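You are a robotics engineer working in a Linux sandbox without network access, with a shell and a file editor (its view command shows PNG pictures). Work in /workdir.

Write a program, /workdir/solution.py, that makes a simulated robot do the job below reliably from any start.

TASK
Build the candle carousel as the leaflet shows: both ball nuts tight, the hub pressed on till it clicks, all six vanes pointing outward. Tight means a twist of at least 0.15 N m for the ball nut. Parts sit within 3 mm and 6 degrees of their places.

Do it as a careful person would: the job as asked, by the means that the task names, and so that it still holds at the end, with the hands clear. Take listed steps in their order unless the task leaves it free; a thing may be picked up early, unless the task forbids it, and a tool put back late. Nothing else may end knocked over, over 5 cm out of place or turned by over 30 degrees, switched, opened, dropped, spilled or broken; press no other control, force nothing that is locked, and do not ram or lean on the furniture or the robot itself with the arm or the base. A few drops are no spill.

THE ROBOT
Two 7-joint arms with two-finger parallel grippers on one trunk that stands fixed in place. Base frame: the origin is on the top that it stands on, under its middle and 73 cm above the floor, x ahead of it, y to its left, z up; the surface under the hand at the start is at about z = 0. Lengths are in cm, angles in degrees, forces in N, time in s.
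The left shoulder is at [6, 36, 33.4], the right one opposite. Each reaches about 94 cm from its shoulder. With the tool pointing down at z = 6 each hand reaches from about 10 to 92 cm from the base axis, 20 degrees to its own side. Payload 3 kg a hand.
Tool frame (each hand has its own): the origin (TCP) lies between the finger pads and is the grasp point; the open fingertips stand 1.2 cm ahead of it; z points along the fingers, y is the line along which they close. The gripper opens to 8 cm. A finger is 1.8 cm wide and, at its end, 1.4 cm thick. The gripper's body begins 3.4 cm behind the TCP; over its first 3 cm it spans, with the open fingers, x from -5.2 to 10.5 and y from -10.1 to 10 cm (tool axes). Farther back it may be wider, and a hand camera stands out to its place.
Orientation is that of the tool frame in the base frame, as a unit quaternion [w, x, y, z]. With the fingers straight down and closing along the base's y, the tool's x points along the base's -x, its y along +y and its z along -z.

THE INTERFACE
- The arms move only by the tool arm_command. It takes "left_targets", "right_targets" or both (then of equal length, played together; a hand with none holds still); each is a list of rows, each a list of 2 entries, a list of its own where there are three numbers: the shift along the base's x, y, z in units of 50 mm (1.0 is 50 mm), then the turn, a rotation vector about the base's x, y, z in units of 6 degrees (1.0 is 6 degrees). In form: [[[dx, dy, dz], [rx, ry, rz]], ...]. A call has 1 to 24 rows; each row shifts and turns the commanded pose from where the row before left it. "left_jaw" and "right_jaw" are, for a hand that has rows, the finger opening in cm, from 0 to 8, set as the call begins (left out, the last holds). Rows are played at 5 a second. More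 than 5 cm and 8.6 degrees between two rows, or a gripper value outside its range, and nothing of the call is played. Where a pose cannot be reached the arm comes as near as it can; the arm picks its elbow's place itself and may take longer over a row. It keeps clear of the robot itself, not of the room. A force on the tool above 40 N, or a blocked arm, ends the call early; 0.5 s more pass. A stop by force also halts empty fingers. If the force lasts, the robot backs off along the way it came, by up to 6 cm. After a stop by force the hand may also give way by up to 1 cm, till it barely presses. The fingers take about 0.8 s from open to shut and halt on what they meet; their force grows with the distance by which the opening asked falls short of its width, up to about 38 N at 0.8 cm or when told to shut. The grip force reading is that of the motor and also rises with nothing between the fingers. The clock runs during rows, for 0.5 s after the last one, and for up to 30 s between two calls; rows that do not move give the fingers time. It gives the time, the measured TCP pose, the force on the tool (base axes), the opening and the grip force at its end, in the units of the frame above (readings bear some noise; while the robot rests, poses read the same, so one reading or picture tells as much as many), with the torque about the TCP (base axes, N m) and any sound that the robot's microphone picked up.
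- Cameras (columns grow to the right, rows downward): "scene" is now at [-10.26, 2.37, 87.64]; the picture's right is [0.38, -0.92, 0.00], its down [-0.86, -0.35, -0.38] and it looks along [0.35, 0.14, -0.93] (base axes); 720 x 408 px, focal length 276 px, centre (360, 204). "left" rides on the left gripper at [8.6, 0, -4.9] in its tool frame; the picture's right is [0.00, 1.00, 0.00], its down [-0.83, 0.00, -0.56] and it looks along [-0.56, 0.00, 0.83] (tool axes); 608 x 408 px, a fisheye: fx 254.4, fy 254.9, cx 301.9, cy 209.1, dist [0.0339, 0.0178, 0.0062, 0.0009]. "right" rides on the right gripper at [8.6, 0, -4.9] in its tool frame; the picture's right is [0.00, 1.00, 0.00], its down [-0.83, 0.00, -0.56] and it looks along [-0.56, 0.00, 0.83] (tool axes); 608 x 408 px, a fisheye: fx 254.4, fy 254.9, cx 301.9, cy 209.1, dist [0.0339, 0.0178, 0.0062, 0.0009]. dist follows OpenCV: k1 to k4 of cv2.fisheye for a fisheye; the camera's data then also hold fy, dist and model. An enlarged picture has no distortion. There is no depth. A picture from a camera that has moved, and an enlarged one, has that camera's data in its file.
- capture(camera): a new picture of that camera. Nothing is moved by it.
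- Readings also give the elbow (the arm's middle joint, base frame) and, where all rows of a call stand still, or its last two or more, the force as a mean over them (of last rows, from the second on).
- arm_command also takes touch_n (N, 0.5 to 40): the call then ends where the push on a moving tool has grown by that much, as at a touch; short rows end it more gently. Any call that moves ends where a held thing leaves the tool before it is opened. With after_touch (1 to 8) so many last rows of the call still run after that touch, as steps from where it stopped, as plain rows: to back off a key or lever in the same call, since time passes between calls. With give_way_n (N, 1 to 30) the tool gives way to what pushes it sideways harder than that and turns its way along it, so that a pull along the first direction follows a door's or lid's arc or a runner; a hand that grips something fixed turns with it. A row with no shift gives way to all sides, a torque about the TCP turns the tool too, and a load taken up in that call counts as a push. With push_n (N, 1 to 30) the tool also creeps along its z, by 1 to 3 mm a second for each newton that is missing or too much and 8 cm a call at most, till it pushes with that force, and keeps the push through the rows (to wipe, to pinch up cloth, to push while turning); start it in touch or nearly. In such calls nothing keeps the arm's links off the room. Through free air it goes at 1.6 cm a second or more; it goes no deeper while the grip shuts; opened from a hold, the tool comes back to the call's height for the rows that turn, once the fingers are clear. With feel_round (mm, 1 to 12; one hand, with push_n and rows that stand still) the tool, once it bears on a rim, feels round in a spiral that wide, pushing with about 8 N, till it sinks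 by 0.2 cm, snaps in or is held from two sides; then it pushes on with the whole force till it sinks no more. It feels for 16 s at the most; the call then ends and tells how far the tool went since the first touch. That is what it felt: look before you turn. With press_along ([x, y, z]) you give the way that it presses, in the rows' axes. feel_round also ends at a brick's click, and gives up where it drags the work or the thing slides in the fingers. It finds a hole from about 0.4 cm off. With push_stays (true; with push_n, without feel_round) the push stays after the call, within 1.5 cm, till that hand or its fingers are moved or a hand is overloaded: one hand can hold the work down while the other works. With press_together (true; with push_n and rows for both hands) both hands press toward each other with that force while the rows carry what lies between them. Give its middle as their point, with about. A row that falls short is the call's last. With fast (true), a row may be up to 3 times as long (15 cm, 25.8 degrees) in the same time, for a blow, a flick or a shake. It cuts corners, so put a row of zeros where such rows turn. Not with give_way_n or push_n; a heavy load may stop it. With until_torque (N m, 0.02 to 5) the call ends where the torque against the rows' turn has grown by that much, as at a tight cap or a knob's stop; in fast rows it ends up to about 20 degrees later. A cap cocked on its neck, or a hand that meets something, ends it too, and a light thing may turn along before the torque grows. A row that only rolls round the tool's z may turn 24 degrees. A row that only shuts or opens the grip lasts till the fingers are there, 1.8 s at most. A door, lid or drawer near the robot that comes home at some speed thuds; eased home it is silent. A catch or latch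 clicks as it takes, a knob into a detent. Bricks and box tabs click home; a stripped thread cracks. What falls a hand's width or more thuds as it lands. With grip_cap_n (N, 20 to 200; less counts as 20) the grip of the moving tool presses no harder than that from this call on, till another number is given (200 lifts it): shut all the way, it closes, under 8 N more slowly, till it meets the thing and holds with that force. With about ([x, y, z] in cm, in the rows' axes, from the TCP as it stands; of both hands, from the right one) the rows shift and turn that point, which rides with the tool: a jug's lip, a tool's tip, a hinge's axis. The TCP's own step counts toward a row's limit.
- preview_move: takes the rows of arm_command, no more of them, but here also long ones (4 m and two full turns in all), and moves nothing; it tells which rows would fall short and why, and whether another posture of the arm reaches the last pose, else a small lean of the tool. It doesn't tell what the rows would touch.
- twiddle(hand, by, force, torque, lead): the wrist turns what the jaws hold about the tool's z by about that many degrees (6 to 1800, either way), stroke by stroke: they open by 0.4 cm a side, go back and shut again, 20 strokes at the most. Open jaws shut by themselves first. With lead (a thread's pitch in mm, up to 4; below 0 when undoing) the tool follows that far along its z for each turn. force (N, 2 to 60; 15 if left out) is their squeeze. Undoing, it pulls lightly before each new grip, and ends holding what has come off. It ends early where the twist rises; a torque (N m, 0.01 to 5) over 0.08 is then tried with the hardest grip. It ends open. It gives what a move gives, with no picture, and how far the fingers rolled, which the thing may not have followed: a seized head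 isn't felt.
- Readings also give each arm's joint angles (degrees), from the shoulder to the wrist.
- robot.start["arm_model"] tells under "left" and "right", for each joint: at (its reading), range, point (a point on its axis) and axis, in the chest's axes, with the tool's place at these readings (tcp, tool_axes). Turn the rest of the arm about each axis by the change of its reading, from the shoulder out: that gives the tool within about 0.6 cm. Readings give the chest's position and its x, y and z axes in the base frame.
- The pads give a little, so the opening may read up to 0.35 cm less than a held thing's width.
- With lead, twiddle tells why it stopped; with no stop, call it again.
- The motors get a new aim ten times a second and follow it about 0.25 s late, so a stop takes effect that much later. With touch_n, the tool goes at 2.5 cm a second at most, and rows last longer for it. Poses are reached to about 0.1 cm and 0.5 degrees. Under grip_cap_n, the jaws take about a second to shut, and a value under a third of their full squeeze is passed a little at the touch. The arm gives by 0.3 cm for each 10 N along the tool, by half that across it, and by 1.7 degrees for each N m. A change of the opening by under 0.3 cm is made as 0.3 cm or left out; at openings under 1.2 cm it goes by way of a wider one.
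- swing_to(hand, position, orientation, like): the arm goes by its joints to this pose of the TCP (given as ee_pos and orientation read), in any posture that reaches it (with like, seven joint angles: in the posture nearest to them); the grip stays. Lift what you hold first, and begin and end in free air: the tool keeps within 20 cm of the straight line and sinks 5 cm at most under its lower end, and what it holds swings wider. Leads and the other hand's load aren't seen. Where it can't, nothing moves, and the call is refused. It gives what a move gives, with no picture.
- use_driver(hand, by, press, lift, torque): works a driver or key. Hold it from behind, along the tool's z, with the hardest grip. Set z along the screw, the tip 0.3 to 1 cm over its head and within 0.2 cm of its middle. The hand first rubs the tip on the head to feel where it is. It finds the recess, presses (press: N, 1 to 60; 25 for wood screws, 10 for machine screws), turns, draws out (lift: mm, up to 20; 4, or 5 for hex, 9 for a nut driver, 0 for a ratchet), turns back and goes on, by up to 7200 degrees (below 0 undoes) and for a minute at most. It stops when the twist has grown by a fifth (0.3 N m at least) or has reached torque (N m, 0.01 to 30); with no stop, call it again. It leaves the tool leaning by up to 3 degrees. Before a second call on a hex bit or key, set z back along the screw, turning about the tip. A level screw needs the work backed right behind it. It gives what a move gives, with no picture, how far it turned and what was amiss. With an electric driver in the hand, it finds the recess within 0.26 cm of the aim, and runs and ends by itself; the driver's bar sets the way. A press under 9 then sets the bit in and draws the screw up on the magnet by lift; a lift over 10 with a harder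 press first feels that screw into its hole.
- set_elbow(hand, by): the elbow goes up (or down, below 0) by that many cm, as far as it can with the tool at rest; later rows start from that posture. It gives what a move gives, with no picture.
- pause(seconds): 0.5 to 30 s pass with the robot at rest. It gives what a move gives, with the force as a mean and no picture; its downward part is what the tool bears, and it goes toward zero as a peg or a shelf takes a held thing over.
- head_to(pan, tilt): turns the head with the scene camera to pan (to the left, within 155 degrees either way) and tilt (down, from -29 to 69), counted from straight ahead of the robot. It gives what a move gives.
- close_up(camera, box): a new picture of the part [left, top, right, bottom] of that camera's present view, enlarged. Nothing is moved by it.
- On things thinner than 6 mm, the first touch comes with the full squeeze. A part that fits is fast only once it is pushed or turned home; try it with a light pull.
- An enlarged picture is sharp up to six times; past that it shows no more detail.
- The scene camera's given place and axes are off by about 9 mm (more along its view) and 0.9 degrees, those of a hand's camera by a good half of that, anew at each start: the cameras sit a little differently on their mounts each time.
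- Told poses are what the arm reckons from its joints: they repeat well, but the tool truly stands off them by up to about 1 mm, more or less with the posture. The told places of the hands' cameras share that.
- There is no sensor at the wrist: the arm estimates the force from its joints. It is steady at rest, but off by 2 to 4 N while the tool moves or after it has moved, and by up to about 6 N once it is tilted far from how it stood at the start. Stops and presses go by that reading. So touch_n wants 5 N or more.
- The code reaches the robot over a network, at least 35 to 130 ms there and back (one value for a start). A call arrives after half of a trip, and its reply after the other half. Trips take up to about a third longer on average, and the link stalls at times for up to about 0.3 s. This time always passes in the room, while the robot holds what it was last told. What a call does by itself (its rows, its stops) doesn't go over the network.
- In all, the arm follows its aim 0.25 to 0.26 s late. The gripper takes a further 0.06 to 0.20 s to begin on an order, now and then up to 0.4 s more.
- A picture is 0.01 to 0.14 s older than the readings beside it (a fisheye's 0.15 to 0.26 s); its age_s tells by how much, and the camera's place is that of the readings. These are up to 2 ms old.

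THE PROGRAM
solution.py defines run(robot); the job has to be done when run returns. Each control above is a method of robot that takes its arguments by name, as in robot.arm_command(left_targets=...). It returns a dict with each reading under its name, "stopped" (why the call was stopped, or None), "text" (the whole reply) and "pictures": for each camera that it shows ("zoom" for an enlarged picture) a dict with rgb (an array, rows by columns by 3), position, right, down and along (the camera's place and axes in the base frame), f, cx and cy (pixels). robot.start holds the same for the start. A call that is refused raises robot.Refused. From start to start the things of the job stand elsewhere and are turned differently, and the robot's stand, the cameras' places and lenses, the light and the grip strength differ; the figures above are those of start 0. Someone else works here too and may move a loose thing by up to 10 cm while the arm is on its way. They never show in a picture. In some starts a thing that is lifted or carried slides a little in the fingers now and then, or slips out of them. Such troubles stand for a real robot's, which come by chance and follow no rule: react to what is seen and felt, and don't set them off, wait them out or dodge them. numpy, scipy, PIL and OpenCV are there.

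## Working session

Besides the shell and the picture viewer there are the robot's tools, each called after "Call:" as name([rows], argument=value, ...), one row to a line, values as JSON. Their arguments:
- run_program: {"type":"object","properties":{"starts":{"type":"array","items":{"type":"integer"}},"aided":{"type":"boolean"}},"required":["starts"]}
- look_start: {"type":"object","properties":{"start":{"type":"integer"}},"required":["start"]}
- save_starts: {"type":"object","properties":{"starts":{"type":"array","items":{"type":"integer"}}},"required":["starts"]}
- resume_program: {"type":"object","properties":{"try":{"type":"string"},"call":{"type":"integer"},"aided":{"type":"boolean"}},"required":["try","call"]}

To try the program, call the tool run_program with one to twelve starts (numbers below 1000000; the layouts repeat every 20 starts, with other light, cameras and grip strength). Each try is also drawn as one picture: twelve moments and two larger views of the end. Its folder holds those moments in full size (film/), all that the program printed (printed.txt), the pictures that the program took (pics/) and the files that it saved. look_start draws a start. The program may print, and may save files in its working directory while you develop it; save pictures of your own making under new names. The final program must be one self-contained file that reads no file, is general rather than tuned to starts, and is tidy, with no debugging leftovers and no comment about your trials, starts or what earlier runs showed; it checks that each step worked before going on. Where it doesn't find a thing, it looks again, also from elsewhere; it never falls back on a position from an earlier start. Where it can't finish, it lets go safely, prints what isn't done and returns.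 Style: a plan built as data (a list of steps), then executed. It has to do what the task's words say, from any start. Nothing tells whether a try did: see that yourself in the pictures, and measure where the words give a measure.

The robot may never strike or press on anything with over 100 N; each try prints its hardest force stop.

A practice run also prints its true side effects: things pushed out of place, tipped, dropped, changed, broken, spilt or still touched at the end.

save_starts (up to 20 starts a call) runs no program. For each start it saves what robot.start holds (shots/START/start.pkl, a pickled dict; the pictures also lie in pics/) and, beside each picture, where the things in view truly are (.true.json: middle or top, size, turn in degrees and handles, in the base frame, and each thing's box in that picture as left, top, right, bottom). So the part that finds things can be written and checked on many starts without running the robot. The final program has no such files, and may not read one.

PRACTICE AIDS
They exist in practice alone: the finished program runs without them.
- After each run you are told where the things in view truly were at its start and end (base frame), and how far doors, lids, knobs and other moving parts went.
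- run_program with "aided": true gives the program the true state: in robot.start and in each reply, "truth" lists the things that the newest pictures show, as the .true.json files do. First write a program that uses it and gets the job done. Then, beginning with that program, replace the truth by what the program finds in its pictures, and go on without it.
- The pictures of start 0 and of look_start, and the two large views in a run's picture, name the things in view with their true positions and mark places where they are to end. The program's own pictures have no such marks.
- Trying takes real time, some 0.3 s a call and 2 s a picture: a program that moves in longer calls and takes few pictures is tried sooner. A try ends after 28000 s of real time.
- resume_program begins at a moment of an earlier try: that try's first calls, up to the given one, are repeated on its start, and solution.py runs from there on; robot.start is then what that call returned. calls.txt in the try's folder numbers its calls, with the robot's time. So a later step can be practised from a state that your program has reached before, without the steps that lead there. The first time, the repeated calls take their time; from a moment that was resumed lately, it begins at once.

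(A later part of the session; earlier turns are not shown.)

```bash
cd /workdir && cat src/40_arm.py
```

```text
# ---------------------------------------------------------------------------- room to move

CORNERS = np.array(list(itertools.product((-1, 1), repeat=3)))
TRAVEL_ROOM, SQUEEZE_ROOM, LEAST_ROOM = 2.2, 1.4, 0.6
FINGER_ALLOWANCE, LIMB_ALLOWANCE, CAMERA_BERTH = 0.6, 1.2, 0.7
FOREARM = [(33, 0, 7.5), (27, 0, 7), (21, 1.5, 7), (15, 4.5, 7), (8, 7, 6.5), (0, 8, 6.2), (0, 0, 6.2)]


class Space:
    """What one arm has to keep clear of: points on things, a floor, bounds, and the rest of the robot."""

    def __init__(self, points, floor, bounds, limbs, base):
        self.points = np.asarray(points, np.float32).reshape(-1, 3)
        self.floor, self.bounds, self.limbs, self.base = floor, bounds, limbs, base

    def box_gaps(self, tools, boxes, points, level=None):
        """For each tool pose, the least distance from boxes riding on the tool to the points or the floor.
        Where a level is given for each pose, what lies under it does not count."""
        gaps = np.full(len(tools), 3.0)
        for middle, half in boxes:
            frames = tools @ middle
            if level is None:
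                gaps = np.minimum(gaps, frames[:, 2, 3] - abs(frames[:, 2, :3]) @ half - self.floor)
            reach = abs(frames[:, :3, :3]) @ half + 3
            low, high = (frames[:, :3, 3] - reach).min(0), (frames[:, :3, 3] + reach).max(0)
            near = points[((points > low) & (points < high)).all(1)]
            if len(near):
                local = (near - frames[:, None, :3, 3].astype(np.float32)) @ frames[:, :3, :3].astype(np.float32)
                out = abs(local) - half.astype(np.float32)
                distance = np.sqrt((np.maximum(out, 0) ** 2).sum(-1)) + np.minimum(out.max(-1), 0)
                if level is not None:
                    distance[near[:, 2] < level[:, None]] = 3
                gaps = np.minimum(gaps, distance.min(1))
        return gaps

    def hand_gaps(self, tools, opening, load=(), at_work=False):
        """The hand's room at each tool pose. Fingers are meant to come closer than its body, and at work
        their tips go down to just over whatever they work on."""
        fingers, body = hand_shape(opening)
        tips = place(fingers[0].frame, fingers[0].corners)
        gaps = []
        for some in np.array_split(tools, -(-len(tools) // 24)):
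            level = some[:, 2, 3] + (some[:, 2, :3] @ tips.T).min(1) - 0.05 if at_work else None
            gaps.append(np.minimum.reduce([
                self.box_gaps(some, boxes_of(fingers), self.points, level) + FINGER_ALLOWANCE,
                self.box_gaps(some, boxes_of(body) + list(load), self.points),
                self.box_gaps(some, boxes_of(body[:3]), self.base) + FINGER_ALLOWANCE,
                self.box_gaps(some, boxes_of(body[3:4]), self.base) - CAMERA_BERTH]))
        corners = np.vstack([place(middle, CORNERS * half) for middle, half in boxes_of(body)])
        corners = corners @ tools[:, :3, :3].transpose(0, 2, 1) + tools[:, None, :3, 3]
        return np.minimum(np.concatenate(gaps), self.ball_gaps(corners, 0, False))

    def ball_gaps(self, centres, radii, with_things=True):
        gaps = np.minimum(centres - self.bounds[0], self.bounds[1] - centres)[..., :2].min(-1)
        gaps = np.minimum(gaps, (norm(centres[..., None, :] - self.limbs[0]) - self.limbs[1]).min(-1))
        if with_things:
            gaps = np.minimum(gaps, centres[..., 2] - self.floor)
            if len(self.points):
                gaps = np.minimum(gaps, cKDTree(self.points).query(centres, distance_upper_bound=12)[0])
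        return (gaps - radii).min(-1)

    def limb_gaps(self, chain, joints):
        """The arm's room in each posture. Folded tight, its forearm also comes up against its own shoulder."""
        centres, radii = limb_balls(chain, joints)
        shoulder = chain.shoulder + chain.forward(joints)[2][:, 1, None] * np.array([[7], [-7]])
        folded = (norm(centres[:, 7:, None] - shoulder[:, None]) - radii[7:, None] - 6).min((1, 2))
        return np.minimum(self.ball_gaps(centres, radii), folded)


def limb_balls(chain, joints):
    """Balls that enclose an arm from the shoulder to the wrist, in each posture: (centres, radii)."""
    tools, points, axes = chain.forward(joints)
    elbow, wrist = points[:, 3], points[:, 4]
    knuckle = tools[:, :3, 3] - 20.7 * tools[:, :3, 2]
    balls = [(points[:, 0] + (points[:, 2] - points[:, 0]) * share, 8) for share in (0.3, 0.55, 0.8)]
    balls += [(elbow + axes[:, 3] * side, 7.5) for side in (-5, 5)]
    balls += [(wrist + (axes[:, 4] * back - axes[:, 5] * aside) * chain.outward, radius)
              for back, aside, radius in FOREARM]
    balls += [(knuckle + tools[:, :3, 2] * side, 5) for side in (-4, 2)]
    return np.stack([centre for centre, _ in balls], 1), np.array([radius for _, radius in balls], float)


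def swings(start, goal):
    """The postures at which a long move by the joints is broken into short ones."""
    count = max(1, int(np.ceil((abs(goal - start) / (70, 50, 70, 50, 70, 60, 120)).max())))
    return [start + (goal - start) * (k + 1) / count for k in range(count)]


def column(xy, radius, height):
    return place(pose((*xy, 0)), Turned([(radius, 0), (radius, height)]).surface(1.2))


# ---------------------------------------------------------------------------- the arms

def row(shift=(0, 0, 0), swing=(0, 0, 0)):
    """A shift and a turn vector in the robot's own units."""
    return [np.divide(shift, 5).tolist(), np.divide(swing, 6).tolist()]


def difference(start, goal):
    """The shift and the turn vector that lead from one pose to another."""
    return goal[:3, 3] - start[:3, 3], turn_vector(goal[:3, :3] @ start[:3, :3].T)


STILL = row()


class Arm:
    """One arm with its gripper and hand camera, and the part that it holds."""

    def __init__(self, cell, side):
        start = cell.robot.start
        self.cell, self.robot, self.side = cell, cell.robot, side
        self.chain = Chain(start["arm_model"][side], pose(start["chest position"], np.array(start["chest axes"]).T))
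        self.outward = self.chain.outward
        self.lens = start["pictures"][side]
        self.mount = inverse(self.tool) @ pose(self.lens["position"], camera_axes(self.lens))
        self.mounting = np.eye(4)
        self.held, self.grip, self.held_gap = None, None, 0.0

    # readings

    @property
    def tool(self):
        w, x, y, z = self.cell.reading[self.side + "_orientation"]
        return pose(self.cell.reading[self.side + "_ee_pos"], Rotation.from_quat([x, y, z, w]).as_matrix())

    @property
    def joints(self):
        return np.array(self.cell.reading[self.side + "_joint angles"], float)

    @property
    def gap(self):
        return self.cell.reading[self.side + "_finger_gap"]

    @property
    def force(self):
        return np.array(self.cell.reading[self.side + "_wrist_force"], float)

    def check_hold(self):
        if self.held and self.gap < 0.6 * self.held_gap:
            thing, self.held = self.held, None
            thing.frame = self.tool @ self.grip
            raise Dropped(f"the {thing.kind.name} has slipped out of the fingers")

    # pictures

    def view_of(self, picture):
        """The camera's place is reckoned from the tool's, so that the two agree in every posture."""
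        axes = camera_axes(picture)
        told = pose(self.tool[:3, 3] - axes @ inverse(self.mount)[:3, 3], axes)
        fingers, body = hand_shape(self.gap)
        return View(picture, told, self.mounting, boxes_of(fingers + body[:1], self.tool))

    def look(self, points=None):
        """A picture, enlarged to the given points where they lie close enough together."""
        if points is not None:
            wide = View(self.lens, self.tool @ self.mount, self.mounting)
            pixels = wide.project(points)
            middle = (pixels.min(0) + pixels.max(0)) / 2
            half = np.maximum(np.ptp(pixels, axis=0) / 2 + 8, (100, 80))
            low, high = np.maximum(middle - half, (75, 0)), np.minimum(middle + half, wide.size - (75, 0))
            if (high - low).min() > 40 and (high - low).max() < 380:
                box = [int(v) for v in (*low, *high)]
                return self.view_of(self.robot.close_up(camera=self.side, box=box)["pictures"]["zoom"])
        return self.view_of(self.robot.capture(camera=self.side)["pictures"][self.side])

    def aimed(self, point, yaw, tilt, distance):
        """The tool's pose from which the camera looks straight at the point."""
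        camera = pose(axes=tool_axes(yaw, tilt)) @ self.mount
        return pose(point - camera[:3, 2] * distance - camera[:3, 3], tool_axes(yaw, tilt))

    # straight moves

    def rows_to(self, goal, step):
        shift, swing = difference(self.tool, goal)
        count = max(1, int(np.ceil(max(norm(shift) / step, norm(swing) / 6))))
        return [row(shift / count, swing / count)] * count

    def play(self, rows, jaw=None, **options):
        """Plays rows; tells why the arm was stopped, if it was."""
        if jaw is not None:
            options[self.side + "_jaw"] = float(np.clip(jaw, 0, 8))
        for first in range(0, len(rows), 24):
            reply = self.cell.call("arm_command", **{self.side + "_targets": rows[first:first + 24]}, **options)
            if reply["stopped"]:
                return reply["stopped"]
        return None

    def move(self, goal, step=3.0, rest=0, **options):
        return self.play(self.rows_to(goal, step) + [STILL] * rest, **options)

    def move_exactly(self, goal, within=0.06):
        """Moves a short way through free air and works off what the joints' friction leaves over."""
        for share in (1.0, 0.6, 0.5, 0.6, 0.5):
            shift, swing = difference(self.tool, goal)
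            if norm(shift * (1, 1, 0.5)) < within and norm(swing) < 0.3:
                return
            if self.move(between(self.tool, goal, share), 1.0, rest=2):
                raise Failed("the hand met something")
        if norm(goal[:3, 3] - self.tool[:3, 3]) > 0.3:
            raise Failed("the arm fell short")

    def can_reach(self, *goals):
        rows = [row(*difference(*leg)) for leg in zip((self.tool, *goals), goals)]
        return "fall short" not in self.robot.preview_move(**{self.side + "_targets": rows})["text"]

    def rise_to(self, height):
        """Goes straight up, as far toward that height as the arm's posture lets it."""
        for share in (1.0, 0.6, 0.3):
            goal = shifted(self.tool, Z * (height - self.tool[2, 3]) * share)
            if goal[2, 3] > self.tool[2, 3] + 1 and self.can_reach(goal):
                self.move(goal, 2.0)
                return

    def set_jaw(self, opening):
        self.play([STILL] * 2, jaw=opening)

    def roll(self, angle, step=24.0, **options):
        """Turns the hand about its own axis; clockwise, as seen from behind, is positive."""
        count = max(1, int(np.ceil(abs(angle) / step)))
        return self.play([row(swing=self.tool[:3, 2] * angle / count)] * count + [STILL], **options)

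    def circle(self, pivot, angle):
        """Turns the hand about the upright line through a point, in at least eight steps."""
        count = max(8, int(np.ceil(abs(angle) / 8)))
        about = (pivot - self.tool[:3, 3]) * (X + Y)
        return self.play([row(swing=Z * angle / count)] * count + [STILL], about=about.tolist())

    def roll_range(self, joints=None):
        """How far the hand can roll from a posture, or from here: (anticlockwise, clockwise)."""
        wrist = (self.joints if joints is None else joints)[6]
        ends = np.array([self.chain.low[6] + 20, self.chain.high[6] - 20]) - wrist
        return np.sort(ends * np.sign(self.chain.axes[6] @ self.chain.tool[:3, 2]))

    # moves by the joints

    def load(self):
        return boxes_of(self.held.kind.shape.solids, self.grip) if self.held else []

    def gaps(self, space, joints, opening=None, load=None):
        tools = self.chain.forward(joints)[0]
        hand = space.hand_gaps(tools, self.gap if opening is None else opening, self.load() if load is None else load)
        return np.minimum(hand, space.limb_gaps(self.chain, joints) + LIMB_ALLOWANCE)

    def postures(self, tools):
        """For each pose, first guesses with the wrist turned several ways, solved: (index, joints)."""
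        way = tools[:, :3, 3] - 15 * tools[:, :3, 2] - self.chain.shoulder
        swing = np.degrees(np.arctan2(way[:, 1], way[:, 0])) * self.chain.axes[0, 2]
        yaw = np.degrees(np.arctan2(-tools[:, 0, 1], tools[:, 1, 1])) * self.chain.axes[0, 2]
        seeds, index = [], []
        for k in range(len(tools)):
            near = norm(way[k, :2]) < 36
            for wrist in (0, -70, 70, -125, 125) if near else (0, -30, 30):
                bend = (5, 160, 0) if near and tools[k, 2, 3] < 18 else (0, 130, 45)
                seeds.append([swing[k], bend[0], 0, bend[1], wrist, bend[2], wrap(swing[k] - yaw[k] + wrist + 45) - 45])
                index.append(k)
        joints, reached = self.chain.solve(tools[index], np.array(seeds))
        return np.array(index)[reached], joints[reached]

    def way_out(self, space, joints, *hand):
        """The straight shift that takes the hand from a cramped posture to where it has room to swing, and would
        still have it a little farther on; with the posture there. Where nothing helps, the shift is zero."""
        tool, gap = self.chain.forward(joints)[0][0], self.gaps(space, joints[None], *hand)[0]
        lines = [Z * np.arange(0, 19, 2)[:, None]]
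        lines += [unit(heading(yaw) + Z * slope) * np.arange(6)[:, None]
                  for yaw in np.arange(0, 360, 45.0) for slope in (0, 1) if gap > 0.2]
        best = (gap, np.zeros(3), joints)
        for shifts in lines:
            path, reached = self.chain.solve(np.array([shifted(tool, shift) for shift in shifts]), joints, 10)
            path[0], gaps = joints, self.gaps(space, path, *hand)
            free = np.cumprod(reached & (self.chain.room(path) > 0.15) & (gaps > gap - 0.15)).sum()
            merits = np.minimum(np.minimum(gaps[:-1] + 0.25, gaps[1:]), TRAVEL_ROOM) - 0.02 * norm(shifts[:-1])
            best = max([best, *zip(merits[:free], shifts, path)], key=lambda option: option[0])
            if best[0] > TRAVEL_ROOM - 0.15:
                break
        return best[1:]

    def route(self, space, start, goal, room, *hand):
        """Postures that lead from one posture to another with that much room, in straight lines between the joints.
        None if no way is found."""
        ends = np.array([start, goal])
        end_tools, end_gaps = self.chain.forward(ends)[0], self.gaps(space, ends, *hand)

        def is_clear(a, b):
            stops = swings(a, b)
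            return all(swing_is_clear(*pair) for pair in zip([a] + stops, stops))

        def swing_is_clear(a, b):
            sweep = abs(b - a) @ (0.9, 0.9, 0.6, 0.8, 0.45, 0.45, 0.2)
            path = a + np.linspace(0, 1, int(sweep / 3) + 3)[:, None] * (b - a)
            tools = self.chain.forward(path)[0]
            tips = tools[:, :3, 3]
            chord = tips[0] + np.linspace(0, 1, len(tips))[:, None] * (tips[-1] - tips[0])
            if norm(tips - chord).max() > 14 or tips[:, 2].min() < tips[[0, -1], 2].min() - 3.5:
                return False
            from_ends = (norm(tips[:, None] - end_tools[:, :3, 3])
                         + 0.1 * angle_between(tools[:, None, :3, 0], end_tools[:, :3, 0]))
            wanted = np.minimum(room, (np.minimum(end_gaps, room) - 0.4 + 0.15 * from_ends).min(1))
            return all((self.gaps(space, path[k::3], *hand) >= wanted[k::3]).all() for k in (1, 0, 2))

        if is_clear(start, goal):
            return [goal]
        random = np.random.default_rng(0)
        nodes, verdicts = list(ends), {(0, 1): False}
        for attempt in range(6):
            tools, seeds = [], []
            for k in range(40 if attempt else 10):
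                share = (0, 1, random.uniform())[k % (3 if attempt else 2)]
                tool = between(end_tools[0], end_tools[1], share)
                away = unit((tool[:3, 3] - self.chain.shoulder) * (X + Y))
                rise = random.uniform(2, max(10, 42 - tool[2, 3])) if attempt else 6.5 * (k // 2 + 1)
                sideways = (away * random.uniform(0, 1) + random.normal(0, 0.4, 3) * (X + Y)) * 5 * attempt
                tools.append(shifted(tool, Z * rise + sideways))
                seeds.append(start + share * (goal - start) + random.normal(0, 6 * attempt, 7))
            joints = self.chain.solve(np.array(tools), np.array(seeds), 12)[0]
            joints = np.clip(joints, self.chain.low + 6, self.chain.high - 6)
            nodes += list(joints[self.gaps(space, joints, *hand) > np.clip(end_gaps.min(), 1, room)])
            costs = abs(np.array(nodes)[:, None] - np.array(nodes)).max(-1) + 25
            for _ in range(80):
                setbacks = np.zeros(len(nodes))
                for (a, b), clear in verdicts.items():
                    costs[a, b] = costs[b, a] = costs[a, b] if clear else 0
                    setbacks[[a, b]] += 0 if clear else 8
                setbacks[:2] = 0
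                previous = dijkstra(costs + (costs > 0) * setbacks, indices=0, return_predecessors=True)[1]
                if previous[1] < 0:
                    break
                way = [1]
                while way[0] != 0:
                    way.insert(0, previous[way[0]])
                for a, b in zip(way, way[1:]):
                    if (a, b) not in verdicts:
                        verdicts[a, b] = is_clear(nodes[a], nodes[b])
                    if not verdicts[a, b]:
                        break
                else:
                    return [nodes[k] for k in way[1:]]
        return None

    def finds_way(self, space, start, goal, room, *hand):
        return bool(self.route(space, *(self.way_out(space, end, *hand)[1] for end in (start, goal)), room, *hand))

    def swing(self, joints, tool=None):
        """One move by the joints. The robot refuses those that pass close to things: then it goes in two halves,
        and a short stretch goes slowly and straight."""
        tool = self.chain.forward(joints)[0][0] if tool is None else tool
        x, y, z, w = Rotation.from_matrix(tool[:3, :3]).as_quat().tolist()
        try:
            stopped = self.cell.call("swing_to", hand=self.side, position=tool[:3, 3].tolist(),
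                                     orientation=[w, x, y, z], like=joints.tolist())["stopped"]
        except self.robot.Refused as refusal:
            if abs(joints - self.joints).max() > 16:
                halfway = (self.joints + joints) / 2
                self.swing(halfway)
                if abs(halfway - self.joints).max() > 8:
                    raise Failed(f"the {self.side} arm strays from its way") from refusal
                return self.swing(joints, tool)
            if not self.can_reach(tool):
                raise Failed(f"the {self.side} arm can't get there") from refusal
            return self.creep(tool)
        if stopped:
            raise Failed(f"the {self.side} hand met something")

    def creep(self, tool):
        if self.move(tool, 1.5, rest=1, touch_n=12):
            raise Failed(f"the {self.side} hand met something")

    def travel(self, goal, tool):
        """Goes to a posture and comes to rest there: in short swings, but straight and slowly where it is cramped."""
        space = self.cell.space(self)
        way_out, (way_in, porch) = self.way_out(space, self.joints)[0], self.way_out(space, goal)
        if way_out.any():
            self.creep(shifted(self.tool, way_out))
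        stops = [self.joints]
        vias = self.route(space, self.joints, porch, TRAVEL_ROOM) or self.route(space, self.joints, porch, SQUEEZE_ROOM)
        if not vias:
            raise Failed(f"there is no clear way for the {self.side} arm")
        for via in vias:
            stops += swings(stops[-1], via)
        for joints in stops[1:-1]:
            self.swing(joints)
        self.swing(porch, shifted(tool, way_in))
        self.cell.call("pause", seconds=0.5)
        if way_in.any():
            self.creep(tool)

    def go(self, *tools):
        """Travels to the first of these poses that the arm reaches with room to spare."""
        space = self.cell.space(self)
        for tool in tools:
            joints = self.postures(tool[None])[1]
            if len(joints):
                merit = np.minimum(self.chain.room(joints), 1) - abs(joints - self.joints).max(1) / 300
                merit -= abs(joints[:, 4]) / 200 + 10 * (self.gaps(space, joints) < TRAVEL_ROOM)
                if merit.max() > -5:
                    return self.travel(joints[merit.argmax()], tool)
        raise Failed("the arm finds no free place there")

    def withdraw(self):
        """Opens empty fingers a little and lifts them off whatever they are round."""
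        if not self.held and self.tool[2, 3] < 26:
            self.set_jaw(self.gap + 0.8)
            self.rise_to(self.tool[2, 3] + 4)

    def park(self):
        aside = self.chain.shoulder * (X + Y) + (33, 3 * self.outward, 54)
        if norm(self.tool[:3, 3] - aside) > 3:
            self.go(pose(aside, tool_axes(0)))
```

```bash
cd /workdir && cat src/50_cell.py src/60_work.py
```

```text
# ---------------------------------------------------------------------------- the work place

UNSEEN_HEIGHT = 28.0
PEDESTAL = Turned([(9.0, 0), (9.0, 11.5), (9.9, 12.5), (9.9, 40)]).surface(1.2)
LOOKOUTS = [(26, -28, 70), (46, -22, 0), (20, 2, 40), (42, 10, 0), (34, 42, -40)]
KIT = (FOOT, TURNTABLE, TREE, HUB, BEAM, VANE, PILLAR, TEALIGHT, NUT)
FREE_STANDING = (HUB, BEAM, PILLAR, TEALIGHT, NUT)


class Cell:
    """The robot with what it knows of the table."""

    def __init__(self, robot):
        self.robot, self.reading = robot, robot.start
        self.things, self.stands, self.floor, self.first_yaw = [], np.zeros((0, 3)), UNSEEN_HEIGHT, 0.0
        self.bounds = np.array([(-35.0, -62.0, 0.0), (72.0, 66.5, 0.0)])
        self.left, self.right = self.arms = Arm(self, "left"), Arm(self, "right")

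    def call(self, name, **arguments):
        self.reading = getattr(self.robot, name)(**arguments)
        for arm in self.arms:
            arm.check_hold()
        return self.reading

    def heard(self, *sounds):
        """Whether the microphone picked up one of these during the last call."""
        lines = [line for line in self.reading["text"].splitlines() if line.startswith("heard")]
        return any(sound in line for line in lines for sound in sounds)

    def other(self, arm):
        return self.left if arm is self.right else self.right

    def all(self, kind):
        return [thing for thing in self.things if thing.kind is kind]

    def loose(self, kind):
        return [thing for thing in self.all(kind) if thing.carrier is None]

    def built(self, kind):
        return [thing for thing in self.all(kind) if thing.carrier]

    def with_riders(self, thing):
        return [thing] + [part for rider in self.things if rider.carrier is thing for part in self.with_riders(rider)]

    def forget(self, *things):
        self.things = [thing for thing in self.things if thing not in things]

    def relocate(self, thing, frame):
        """Notes a thing's new pose; what it carries goes along."""
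        for rider in self.things:
            if rider.carrier is thing:
                self.relocate(rider, frame @ inverse(thing.frame) @ rider.frame)
        thing.frame = frame

    def is_crowded(self, thing):
        """Whether a thing that stands on the table comes up against anything else there."""
        others = np.vstack([self.stands] + [t.cloud() for t in self.things if t not in self.with_riders(thing)])
        return not thing.carrier and cKDTree(others).query(thing.cloud())[0].min() < 0.6

    def space(self, arm, without=(), parked=False, extra=()):
        """What an arm has to keep clear of; the other arm may be taken as parked out of its way."""
        other = self.other(arm)
        points = [t.cloud() for t in self.things if t not in without and t is not arm.held]
        points += [self.stands, column((0, 0), 6.5, 14), column(other.chain.shoulder[:2], 10, 40), *extra]
        mast, shoulder_cap = spaced((-4, 0, 10), (-10, 0, 95), 6), other.chain.shoulder - Y * 7 * other.outward
        centres, radii = np.vstack([mast, shoulder_cap]), np.full(len(mast) + 1, 6.0)
        if not parked:
            points.append(place(other.tool, HAND_CLOUD))
            limbs = limb_balls(other.chain, other.joints)
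            centres, radii = np.vstack([centres, limbs[0][0]]), np.r_[radii, limbs[1] + 1.5]
        return Space(np.vstack(points), self.floor, self.bounds, (centres, radii),
                     (PEDESTAL + arm.chain.shoulder * (X + Y)).astype(np.float32))

    # measuring

    def near(self, *group):
        """The things that may hide some of a group. What the hands hold is noted in each view."""
        return [other for other in self.things if other not in (*group, self.left.held, self.right.held)
                and other.kind is not LEAFLET and norm(other.position[:2] - group[0].position[:2]) < 22]

    def locate(self, thing, views, search):
        """Measures a thing that is about where it was last seen."""
        stance = thing.kind.stances[0]
        if thing.carrier:
            return self.locate_rotor(thing, views, 0.2, 2, 0)
        if thing.kind is FOOT and search > 0.5:
            self.follow_foot(views)
        freedom = resting(thing.frame, search, 3 * search * (thing.kind.repeat > 0), stance.lift, stance.lean)
        starts = [thing.rolled_to(roll) for roll in stance.rolls] if search > 0.5 else [thing.frame]
        sighting = plainest(fit(views, thing.kind.shape, start, freedom, self.near(thing)) for start in starts)
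        self.relocate(thing, sighting.sure(thing))

    def follow_foot(self, views):
        """Finds the foot roughly, though it may have been pushed or turned a little way; tells whether it showed.
        The parts that are fixed on it show its turn better than it does itself."""
        foot = self.all(FOOT)[0]
        group = [foot] + [rider for rider in self.things if rider.carrier is foot and rider.kind is not TURNTABLE]
        sighting = fit(views, Assembly(group), foot.frame, resting(foot.frame, 3.0, 25), self.near(*group))
        if sighting.match > 0.45:
            self.relocate(foot, sighting.frame)
        return sighting.match > 0.45

    def locate_rotor(self, thing, views, search, spin, rock):
        """Measures the turntable or the hub along with what it carries. They spin as one."""
        turntable, group = self.all(TURNTABLE)[0], self.with_riders(thing)
        freedom = Freedom(thing.frame, np.array([0.15, 0.15, 0.06, 0.3 + rock, 0.3 + rock, spin]),
                          np.array([search, search, 0, rock, rock, spin]))
        frame = fit(views, Assembly(group), thing.frame, freedom, self.near(*group)).sure(thing)
        self.relocate(turntable, frame @ inverse(thing.frame) @ turntable.frame)
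        turntable.seat = upright(turntable.seat[:3, 3], yaw_of(turntable.frame) - yaw_of(turntable.carrier.frame))

    def square_up(self):
        """Forgets the small errors of earlier measurements: the foot lies flat, and each part sits in its seat."""
        foot = self.all(FOOT)[0]
        foot.frame = upright(foot.position * (X + Y), yaw_of(foot.frame))
        for thing in self.with_riders(foot)[1:]:
            thing.frame = thing.carrier.frame @ thing.seat

    def locate_built(self, thing, view):
        """Measures the foot, unless the vanes hide it, then what rides on it. Until the beam is on,
        the turntable rocks on its pin."""
        if thing.kind not in KIT:
            return self.locate(thing, [view], 0.5)
        self.square_up()
        try:
            self.locate(self.all(FOOT)[0], [view], 1.0)
        except Failed:
            if thing.kind is not HUB:
                raise
        if thing.kind is not FOOT:
            rocks = not self.built(BEAM)
            self.locate_rotor(thing, [view], 0.3 * (not rocks), 25, 4 * rocks)

    # looking about

    def survey_of(self, views):
        screens = [(pose(arm.chain.shoulder * (X + Y) + Z * 20), np.array([9.0, 9, 20])) for arm in self.arms]
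        screens += [(pose(Z * 10), np.array([5.0, 5, 10]))]
        screens += [(thing.frame @ LEAFLET_FACE[0], LEAFLET_FACE[1]) for thing in self.all(LEAFLET)]
        return Survey(views, screens)

    def overview(self, arm, x, y, yaw=0.0):
        """A wide picture from high over a place."""
        self.other(arm).park()
        arm.go(*[arm.aimed(np.array([x + ahead, y, 0]), yaw, tilt, distance)
                 for ahead in (0, 6, 12) for distance in (44, 50) for tilt in (-25, -10)])
        return arm.look()

    def calibrate(self, arm, foot):
        """Looks at the foot from several sides to learn how the hand's camera sits. Gives the wide views."""
        close, wide = [], []
        rim = np.vstack([around(11.5, 3) * 11.5, around(9, 3) * 9 + Z * 15])
        for yaw, tilt in ((-90, 5), (-80, -28), (0, -15), (70, -25), (35, 5), (-40, 0)):
            if len(close) < 4:
                try:
                    arm.go(*[arm.aimed(foot.position + Z * 2, yaw * arm.outward, tilt, d) for d in range(36, 54, 4)])
                except Failed:
                    continue
                close.append(arm.look(place(foot.frame, rim)))
                if yaw:
                    wide.append(arm.look())
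        arm.mounting, foot.frame = mounting_error(close, foot.frame)
        return wide

    def get_bearings(self, arm):
        """Finds the foot, from one place after another, and checks the hand's camera on it. Gives the wide views."""
        views = []
        for y in (36, 18, 0) if arm is self.left else (-20, 0, 20, 10):
            try:
                views.append(self.overview(arm, 36, y))
                self.things = self.things or self.survey_of(views[-1:]).find(FOOT, 1, [])
                if self.things:
                    views += self.calibrate(arm, self.things[0])
                    break
            except Failed:
                self.things = []
        else:
            raise Failed("the foot was not found")
        for view in views:
            view.camera = view.told @ arm.mounting
        return views

    def take_stock(self):
        """Finds the foot, the leaflet, all the parts and the racks that they stand in."""
        for arm in self.arms:
            arm.move(raised(arm.tool, max(0.0, 36 - arm.tool[2, 3])))
        views = self.get_bearings(self.right) + self.get_bearings(self.left)
        self.things += self.survey_of(views).find(LEAFLET, 1, self.things)
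        survey = self.survey_of(views)
        for kind in KIT[1:]:
            self.things += survey.find(kind, kind.count, self.things)
        self.stands = survey.stands([t for t in self.things if t.kind.colour == "brown"])
        self.floor, self.first_yaw = 0.0, yaw_of(self.things[0].frame)
        if self.missing():
            self.recount(self.right, self.things[0].position)
        self.stands = np.vstack([self.stands] + [column(t.position[:2], 4.5, 2.0) for t in self.all(TURNTABLE)])

    def missing(self):
        return [kind for kind in KIT if len(self.all(kind)) < kind.count]

    def recount(self, arm, near):
        """Looks over the table again, about a place and then farther off, till every part is accounted for."""
        arm.rise_to(22)
        x, y = np.clip(near[:2], (20, -36), (46, 44))
        spots = [(x, y, 0), (x, y, -60 * arm.outward), *LOOKOUTS]
        views = []
        for k, (x, y, yaw) in enumerate(spots):
            arm = arm if k < 2 else self.left if y > 0 else self.right
            try:
                views.append(self.overview(arm, x, y, yaw))
            except Dropped:
                raise
            except Failed:
                continue
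            if len(views) > 1:
                survey = self.survey_of(views)
                for thing in [t for t in self.things if t.kind in KIT and t not in (self.left.held, self.right.held)]:
                    self.confirm(thing, survey, near)
                for kind in self.missing():
                    known, least = [t for t in self.things if t.kind.count], 0.3 if k + 1 == len(spots) else 0.45
                    self.things += survey.find(kind, kind.count - len(self.all(kind)), known, least)
                if not self.missing():
                    return

    def seek_anew(self, kind):
        """Forgets where the loose parts of a kind were taken to be, and looks for them again."""
        self.forget(*self.loose(kind))
        self.recount(self.right, self.all(FOOT)[0].position)

    def confirm(self, thing, survey, near):
        """Forgets a loose thing that no longer shows where it was; the foot is sought anew, with its load."""
        views = survey.best_views(thing.cloud().mean(0))
        if not views or thing.carrier or norm(thing.position - near) > 25:
            return
        if thing.kind is not FOOT:
            others = [other for other in self.things if other is not thing]
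            if fit(views, thing.kind.shape, thing.frame, resting(thing.frame, 0.4), others).match < 0.4:
                self.forget(thing)
        elif not self.follow_foot(views):
            for foot in survey.find(FOOT, 1, []):
                swing = wrap(yaw_of(foot.frame) - yaw_of(thing.frame), FOOT.repeat)
                self.relocate(thing, upright(foot.position, yaw_of(thing.frame) + swing))
                self.follow_foot(survey.best_views(thing.cloud().mean(0)) or views)


# ---------------------------------------------------------------------------- choosing how to do a step

RELEASE_PLAY, BRACE_RISE, HOPELESS = 0.8, 4.5, 6


@dataclass(eq=False)
class Grasp:
    """Ways to hold a part: the pads close on the upright line through a point of its own frame,
    and the fingertips reach down to that point."""
    point: tuple
    width: float
    tilt: float = 0.0
    yaws: tuple = tuple(range(0, 360, 15))
    cost: float = 0.0
    play: float = 1.4

    @property
    def opening(self):
        return self.width + self.play

    def tool(self, yaw):
        axes = tool_axes(yaw, self.tilt)
        height = abs(axes[2]) @ (0.9, 0, 1.2)
        return pose(self.point + Z * height - 0.3 * axes[:, 2] * (X + Y), axes)


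@dataclass(eq=False)
class Step:
    """Puts one part in one of its free seats, which are poses in the carrier's frame. The part goes down
    by `entry` from where it first meets its seat; `finish` names what takes it home from there.
    With `braces`, the other hand holds the carousel meanwhile; they list its grasps for the first part and the second.
    Parts within `corner` of an arm's base go first, while the carousel still leaves room to get at them.
    Where no hand can do the step, or none at a `bearable` cost, `detour` is called to change that.
    A part that can't stand by itself leaves an empty socket; `put_back` is the step that takes it to one."""
    text: str
    kind: Kind
    carrier: Kind
    seats: list
    entry: float
    grasps: list
    finish: str = "rest"
    over_spindle: bool = False
    braces: list = ()
    corner: float = 0.0
    detour: object = None
    bearable: float = np.inf
    put_back: "Step" = None

    @property
    def approach(self):
        return SPINDLE_LEVEL - self.seats[0][2, 3] if self.over_spindle else self.entry


@dataclass(eq=False)
class Station:
    """A pose of the hand at work, with the pose above it that it comes from and the posture there."""
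    tool: np.ndarray
    above: np.ndarray
    joints: np.ndarray
    cost: float


@dataclass(eq=False)
class Way:
    """How a step is to be done: by which arm, with which part, held how, from where and to where."""
    arm: "Arm"
    thing: Thing
    grasp: Grasp
    hold: np.ndarray
    carrier: Thing
    seat: np.ndarray
    pick: Station
    put: Station
    cost: float

    @property
    def rise(self):
        return clearing(self.thing.kind, self.grasp)


def clearing(kind, grasp):
    """How far the hand has to rise to be well clear of the part."""
    return max(3.5, kind.top - grasp.point[2] + 1.5)


def stations(arm, space, tools, rise, opening):
    """For each pose the best way to come straight down to it from that much higher, or None."""
    keys = [tuple(np.round(tool[:3], 2).ravel() + 0.0) for tool in tools]
    tools = np.array(list(dict(zip(keys, tools)).values()))
    gaps = np.full(len(tools), 3.0)
    for lift in np.linspace(0, rise, int(rise / 2) + 2):
        clear = np.flatnonzero(gaps > LEAST_ROOM)
        if len(clear):
            gaps[clear] = np.minimum(gaps[clear], space.hand_gaps(raised(tools[clear], lift), opening, at_work=True))
    best, clear = {}, np.flatnonzero(gaps > LEAST_ROOM)
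    index, low = arm.postures(tools[clear]) if len(clear) else ([], [])
    if len(index):
        index = clear[index]
        above = raised(tools[index], rise)
        high, reached = arm.chain.solve(above, low, 20)
        limbs = np.minimum(*[space.limb_gaps(arm.chain, joints) for joints in (low, high)])
        room = np.minimum(arm.chain.room(low), arm.chain.room(high))
        costs = (np.maximum(2 - gaps[index], 0) ** 2 + 3 * np.maximum(1 - room, 0) ** 2 + abs(low[:, 4]) / 120
                 + 0.3 * np.maximum(3 - limbs, 0))
        for k in np.argsort(-costs):
            if reached[k] and limbs[k] > 1 and room[k] > 0.2 and abs(high[k] - low[k]).max() < 25 + 3 * rise:
                best[index[k]] = Station(tools[index[k]], above[k], high[k], costs[k])
    order = {key: k for k, key in enumerate(dict.fromkeys(keys))}
    return [best.get(order[key]) for key in keys]


def seat_turns(kind):
    """The turns about its own axis that leave a part looking the same."""
    return [upright((0, 0, 0), yaw) for yaw in np.arange(0, 360, kind.repeat or 15)]


class Planner:
    """Picks the roomiest way to do each step, and remembers the postures that have fared badly in it."""

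    def __init__(self, cell):
        self.cell, self.arm, self.shunned, self.job = cell, cell.left, [], None

    def free_seats(self, step):
        """Each as (the carrier, the seat in its frame). Of the nuts, the one nearer the robot's middle goes first:
        the other hand is the more cramped then, and a bare rod is the easiest thing for it to hold."""
        free = [(carrier, seat) for carrier in self.cell.all(step.carrier) for seat in step.seats
                if all(norm(thing.seat[:3, 3] - seat[:3, 3]) > 0.9 for thing in self.cell.built(step.kind))
                or carrier.kind not in KIT]
        return sorted(free, key=lambda pair: abs((pair[0].frame @ pair[1])[1, 3]))[:1] if step.braces else free

    def picks(self, things, arm, grasp):
        """The ways to get at some parts with a grasp, each as (the part, the hold on it, the station)."""
        picks, holds = [], [grasp.tool(yaw) for yaw in grasp.yaws]
        for thing in things:
            space, tools = self.cell.space(arm, [thing], parked=True), [thing.footing() @ hold for hold in holds]
            found = stations(arm, space, tools, clearing(thing.kind, grasp), grasp.opening)
            picks += [(thing, hold, pick) for hold, pick in zip(holds, found) if pick]
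        return picks

    def ways_from(self, step, arm, grasp, picks):
        """The ways to a free seat from each of some picks."""
        seats = [(carrier, seat @ spin) for carrier, seat in self.free_seats(step) for spin in seat_turns(step.kind)
                 if not step.braces or (carrier.frame[:3, :3] @ seat[:3, 3])[1] * arm.outward > 0]
        pairs = [(*pick, *seat) for pick in picks for seat in seats]
        if not pairs:
            return []
        puts = stations(arm, self.cell.space(arm, parked=True),
                        [carrier.frame @ seat @ hold for _, hold, _, carrier, seat in pairs],
                        step.approach + 2, grasp.width + RELEASE_PLAY)
        return [Way(arm, thing, grasp, hold, carrier, seat, pick, put,
                    self.first_cost(arm, grasp) + pick.cost + put.cost + abs(pick.joints - put.joints).max() / 300)
                for (thing, hold, pick, carrier, seat), put in zip(pairs, puts) if put]

    def first_cost(self, arm, grasp):
        return grasp.cost + 0.4 * (arm is not self.arm)

    def setbacks(self, way):
        """How badly ways like this one have fared in this step."""
        return sum(weight for arm, joints, weight in self.shunned for station in (way.pick, way.put)
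                   if arm is way.arm and abs(joints - station.joints).max() < 20)

    def merit(self, way):
        return way.cost + self.setbacks(way)

    def ranked(self, ways):
        return sorted((way for way in ways if self.setbacks(way) < HOPELESS), key=self.merit)

    def passable(self, way):
        arm, load = way.arm, boxes_of(way.thing.kind.shape.solids, inverse(way.hold))
        legs = [([], arm.joints, way.pick.joints, SQUEEZE_ROOM, way.grasp.opening, []),
                ([way.thing], way.pick.joints, way.put.joints, TRAVEL_ROOM, way.grasp.width, load)]
        for without, start, goal, *needs in legs:
            if not arm.finds_way(self.cell.space(arm, without, parked=True), start, goal, *needs):
                self.shunned.append((arm, goal, HOPELESS))
                return False
        return True

    def brace(self, step, way):
        """How the other hand can hold the carousel, clear of where the working hand turns: (grasp, station)."""
        helper, beam = self.cell.other(way.arm), self.cell.all(BEAM)[0]
        swept = place(pose(way.arm.tool[:3, 3] + Z * 2.8), column((0, 0), 11, 14))
        space = self.cell.space(helper, [beam], extra=[swept])
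        options = [(grasp, station) for grasp in step.braces[len(self.cell.built(step.kind))] for station in stations(
            helper, space, [beam.frame @ grasp.tool(yaw) for yaw in grasp.yaws], BRACE_RISE, grasp.opening) if station]
        options.sort(key=lambda pair: pair[0].cost + pair[1].cost + abs(pair[1].joints[2]) / 100)
        for room, (grasp, station) in itertools.product((TRAVEL_ROOM, SQUEEZE_ROOM), options[:12]):
            if helper.finds_way(self.cell.space(helper), helper.joints, station.joints, room, grasp.opening, []):
                return grasp, station
        raise Failed("the other hand can't get hold of the carousel")

    def handhold(self, thing, grasps, angle):
        """The roomiest way to take hold of a thing where it is and turn it by an angle: (arm, grasp, station)."""
        options = []
        for arm, grasp in itertools.product(self.cell.arms, grasps):
            tools = [thing.frame @ grasp.tool(yaw) for yaw in grasp.yaws]
            for station in stations(arm, self.cell.space(arm, [thing], parked=True), tools, BRACE_RISE, grasp.opening):
                if station and np.prod(arm.roll_range(station.joints) + angle) < 0:
                    options.append((arm, grasp, station))
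        if not options:
            raise Failed(f"no hand can get at the {thing.kind.name}")
        return min(options, key=lambda option: self.first_cost(*option[:2]) + option[2].cost)

    def lift(self, thing, grasps):
        """The roomiest way to just pick a part up, or None."""
        ways = [Way(arm, thing, grasp, hold, None, None, pick, pick, self.first_cost(arm, grasp) + pick.cost)
                for arm, grasp in itertools.product(self.cell.arms, grasps)
                for _, hold, pick in self.picks([thing], arm, grasp)]
        return next(filter(self.passable, self.ranked(ways)[:5]), None)

    def spare_place(self, way, reserved):
        """A free spot on the table, near the hand but well off other things and some reserved points,
        at which the hand can lay its part down: (the part's pose, the station)."""
        arm, cloud = way.arm, way.thing.kind.shape.cloud[::5]
        space = self.cell.space(arm)
        taken, spots = cKDTree(np.vstack([space.points, *reserved])[:, :2]), []
        for x, y, yaw in itertools.product(range(22, 53, 3), range(-33, 46, 3), range(0, 360, 30)):
            spot = upright((x, y, 0), yaw)
            clearance = taken.query(place(spot, cloud)[:, :2])[0].min()
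            if clearance > 3.5:
                distance = norm((spot @ way.hold - arm.tool)[:3] * (8, 8, 8, 1)).sum()
                spots.append((distance - 4 * min(clearance, 10), spot))
        spots = [spot for _, spot in sorted(spots, key=lambda pair: pair[0])[:150]]
        found = spots and stations(arm, space, [spot @ way.hold for spot in spots], way.rise, way.grasp.opening)
        options = [(spot, station) for spot, station in zip(spots, found) if station]
        for spot, station in sorted(options, key=lambda pair: pair[1].cost)[::8]:
            if arm.finds_way(space, arm.joints, station.joints, SQUEEZE_ROOM):
                return spot, station
        raise Failed(f"there is no room to lay the {way.thing.kind.name} down")

    def choose(self, step):
        """The roomiest way to take a loose part to a free seat, or None."""
        def from_base(thing):
            return min(norm((thing.position - arm.chain.shoulder)[:2]) for arm in self.cell.arms)

        loose = sorted(self.cell.loose(step.kind), key=from_base)
        groups = [[thing] for thing in loose if from_base(thing) < step.corner] + [loose]
        return next(filter(None, (self.choose_among(step, things) for things in groups)), None)

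    def choose_among(self, step, things):
        untried = sorted(itertools.product(self.cell.arms, step.grasps), key=lambda pair: self.first_cost(*pair))
        ways = []
        for _ in range(8):
            ways = self.ranked(ways)
            while untried and (not ways or self.merit(ways[0]) > self.first_cost(*untried[0]) + 0.5):
                arm, grasp = untried.pop(0)
                ways = self.ranked(ways + self.ways_from(step, arm, grasp, self.picks(things, arm, grasp)))
            if ways and self.passable(ways[0]):
                self.arm = ways[0].arm
                return ways[0]
        return None

    def choose_anew(self, step, way):
        """A way on from here for a part as it now sits in the fingers, or None."""
        arm = way.arm
        here = Station(arm.tool, arm.tool, arm.joints, 0)
        ways = self.ways_from(step, arm, way.grasp, [(way.thing, inverse(arm.grip), here)])
        return next(filter(self.passable, self.ranked(ways)[:5]), None)
```

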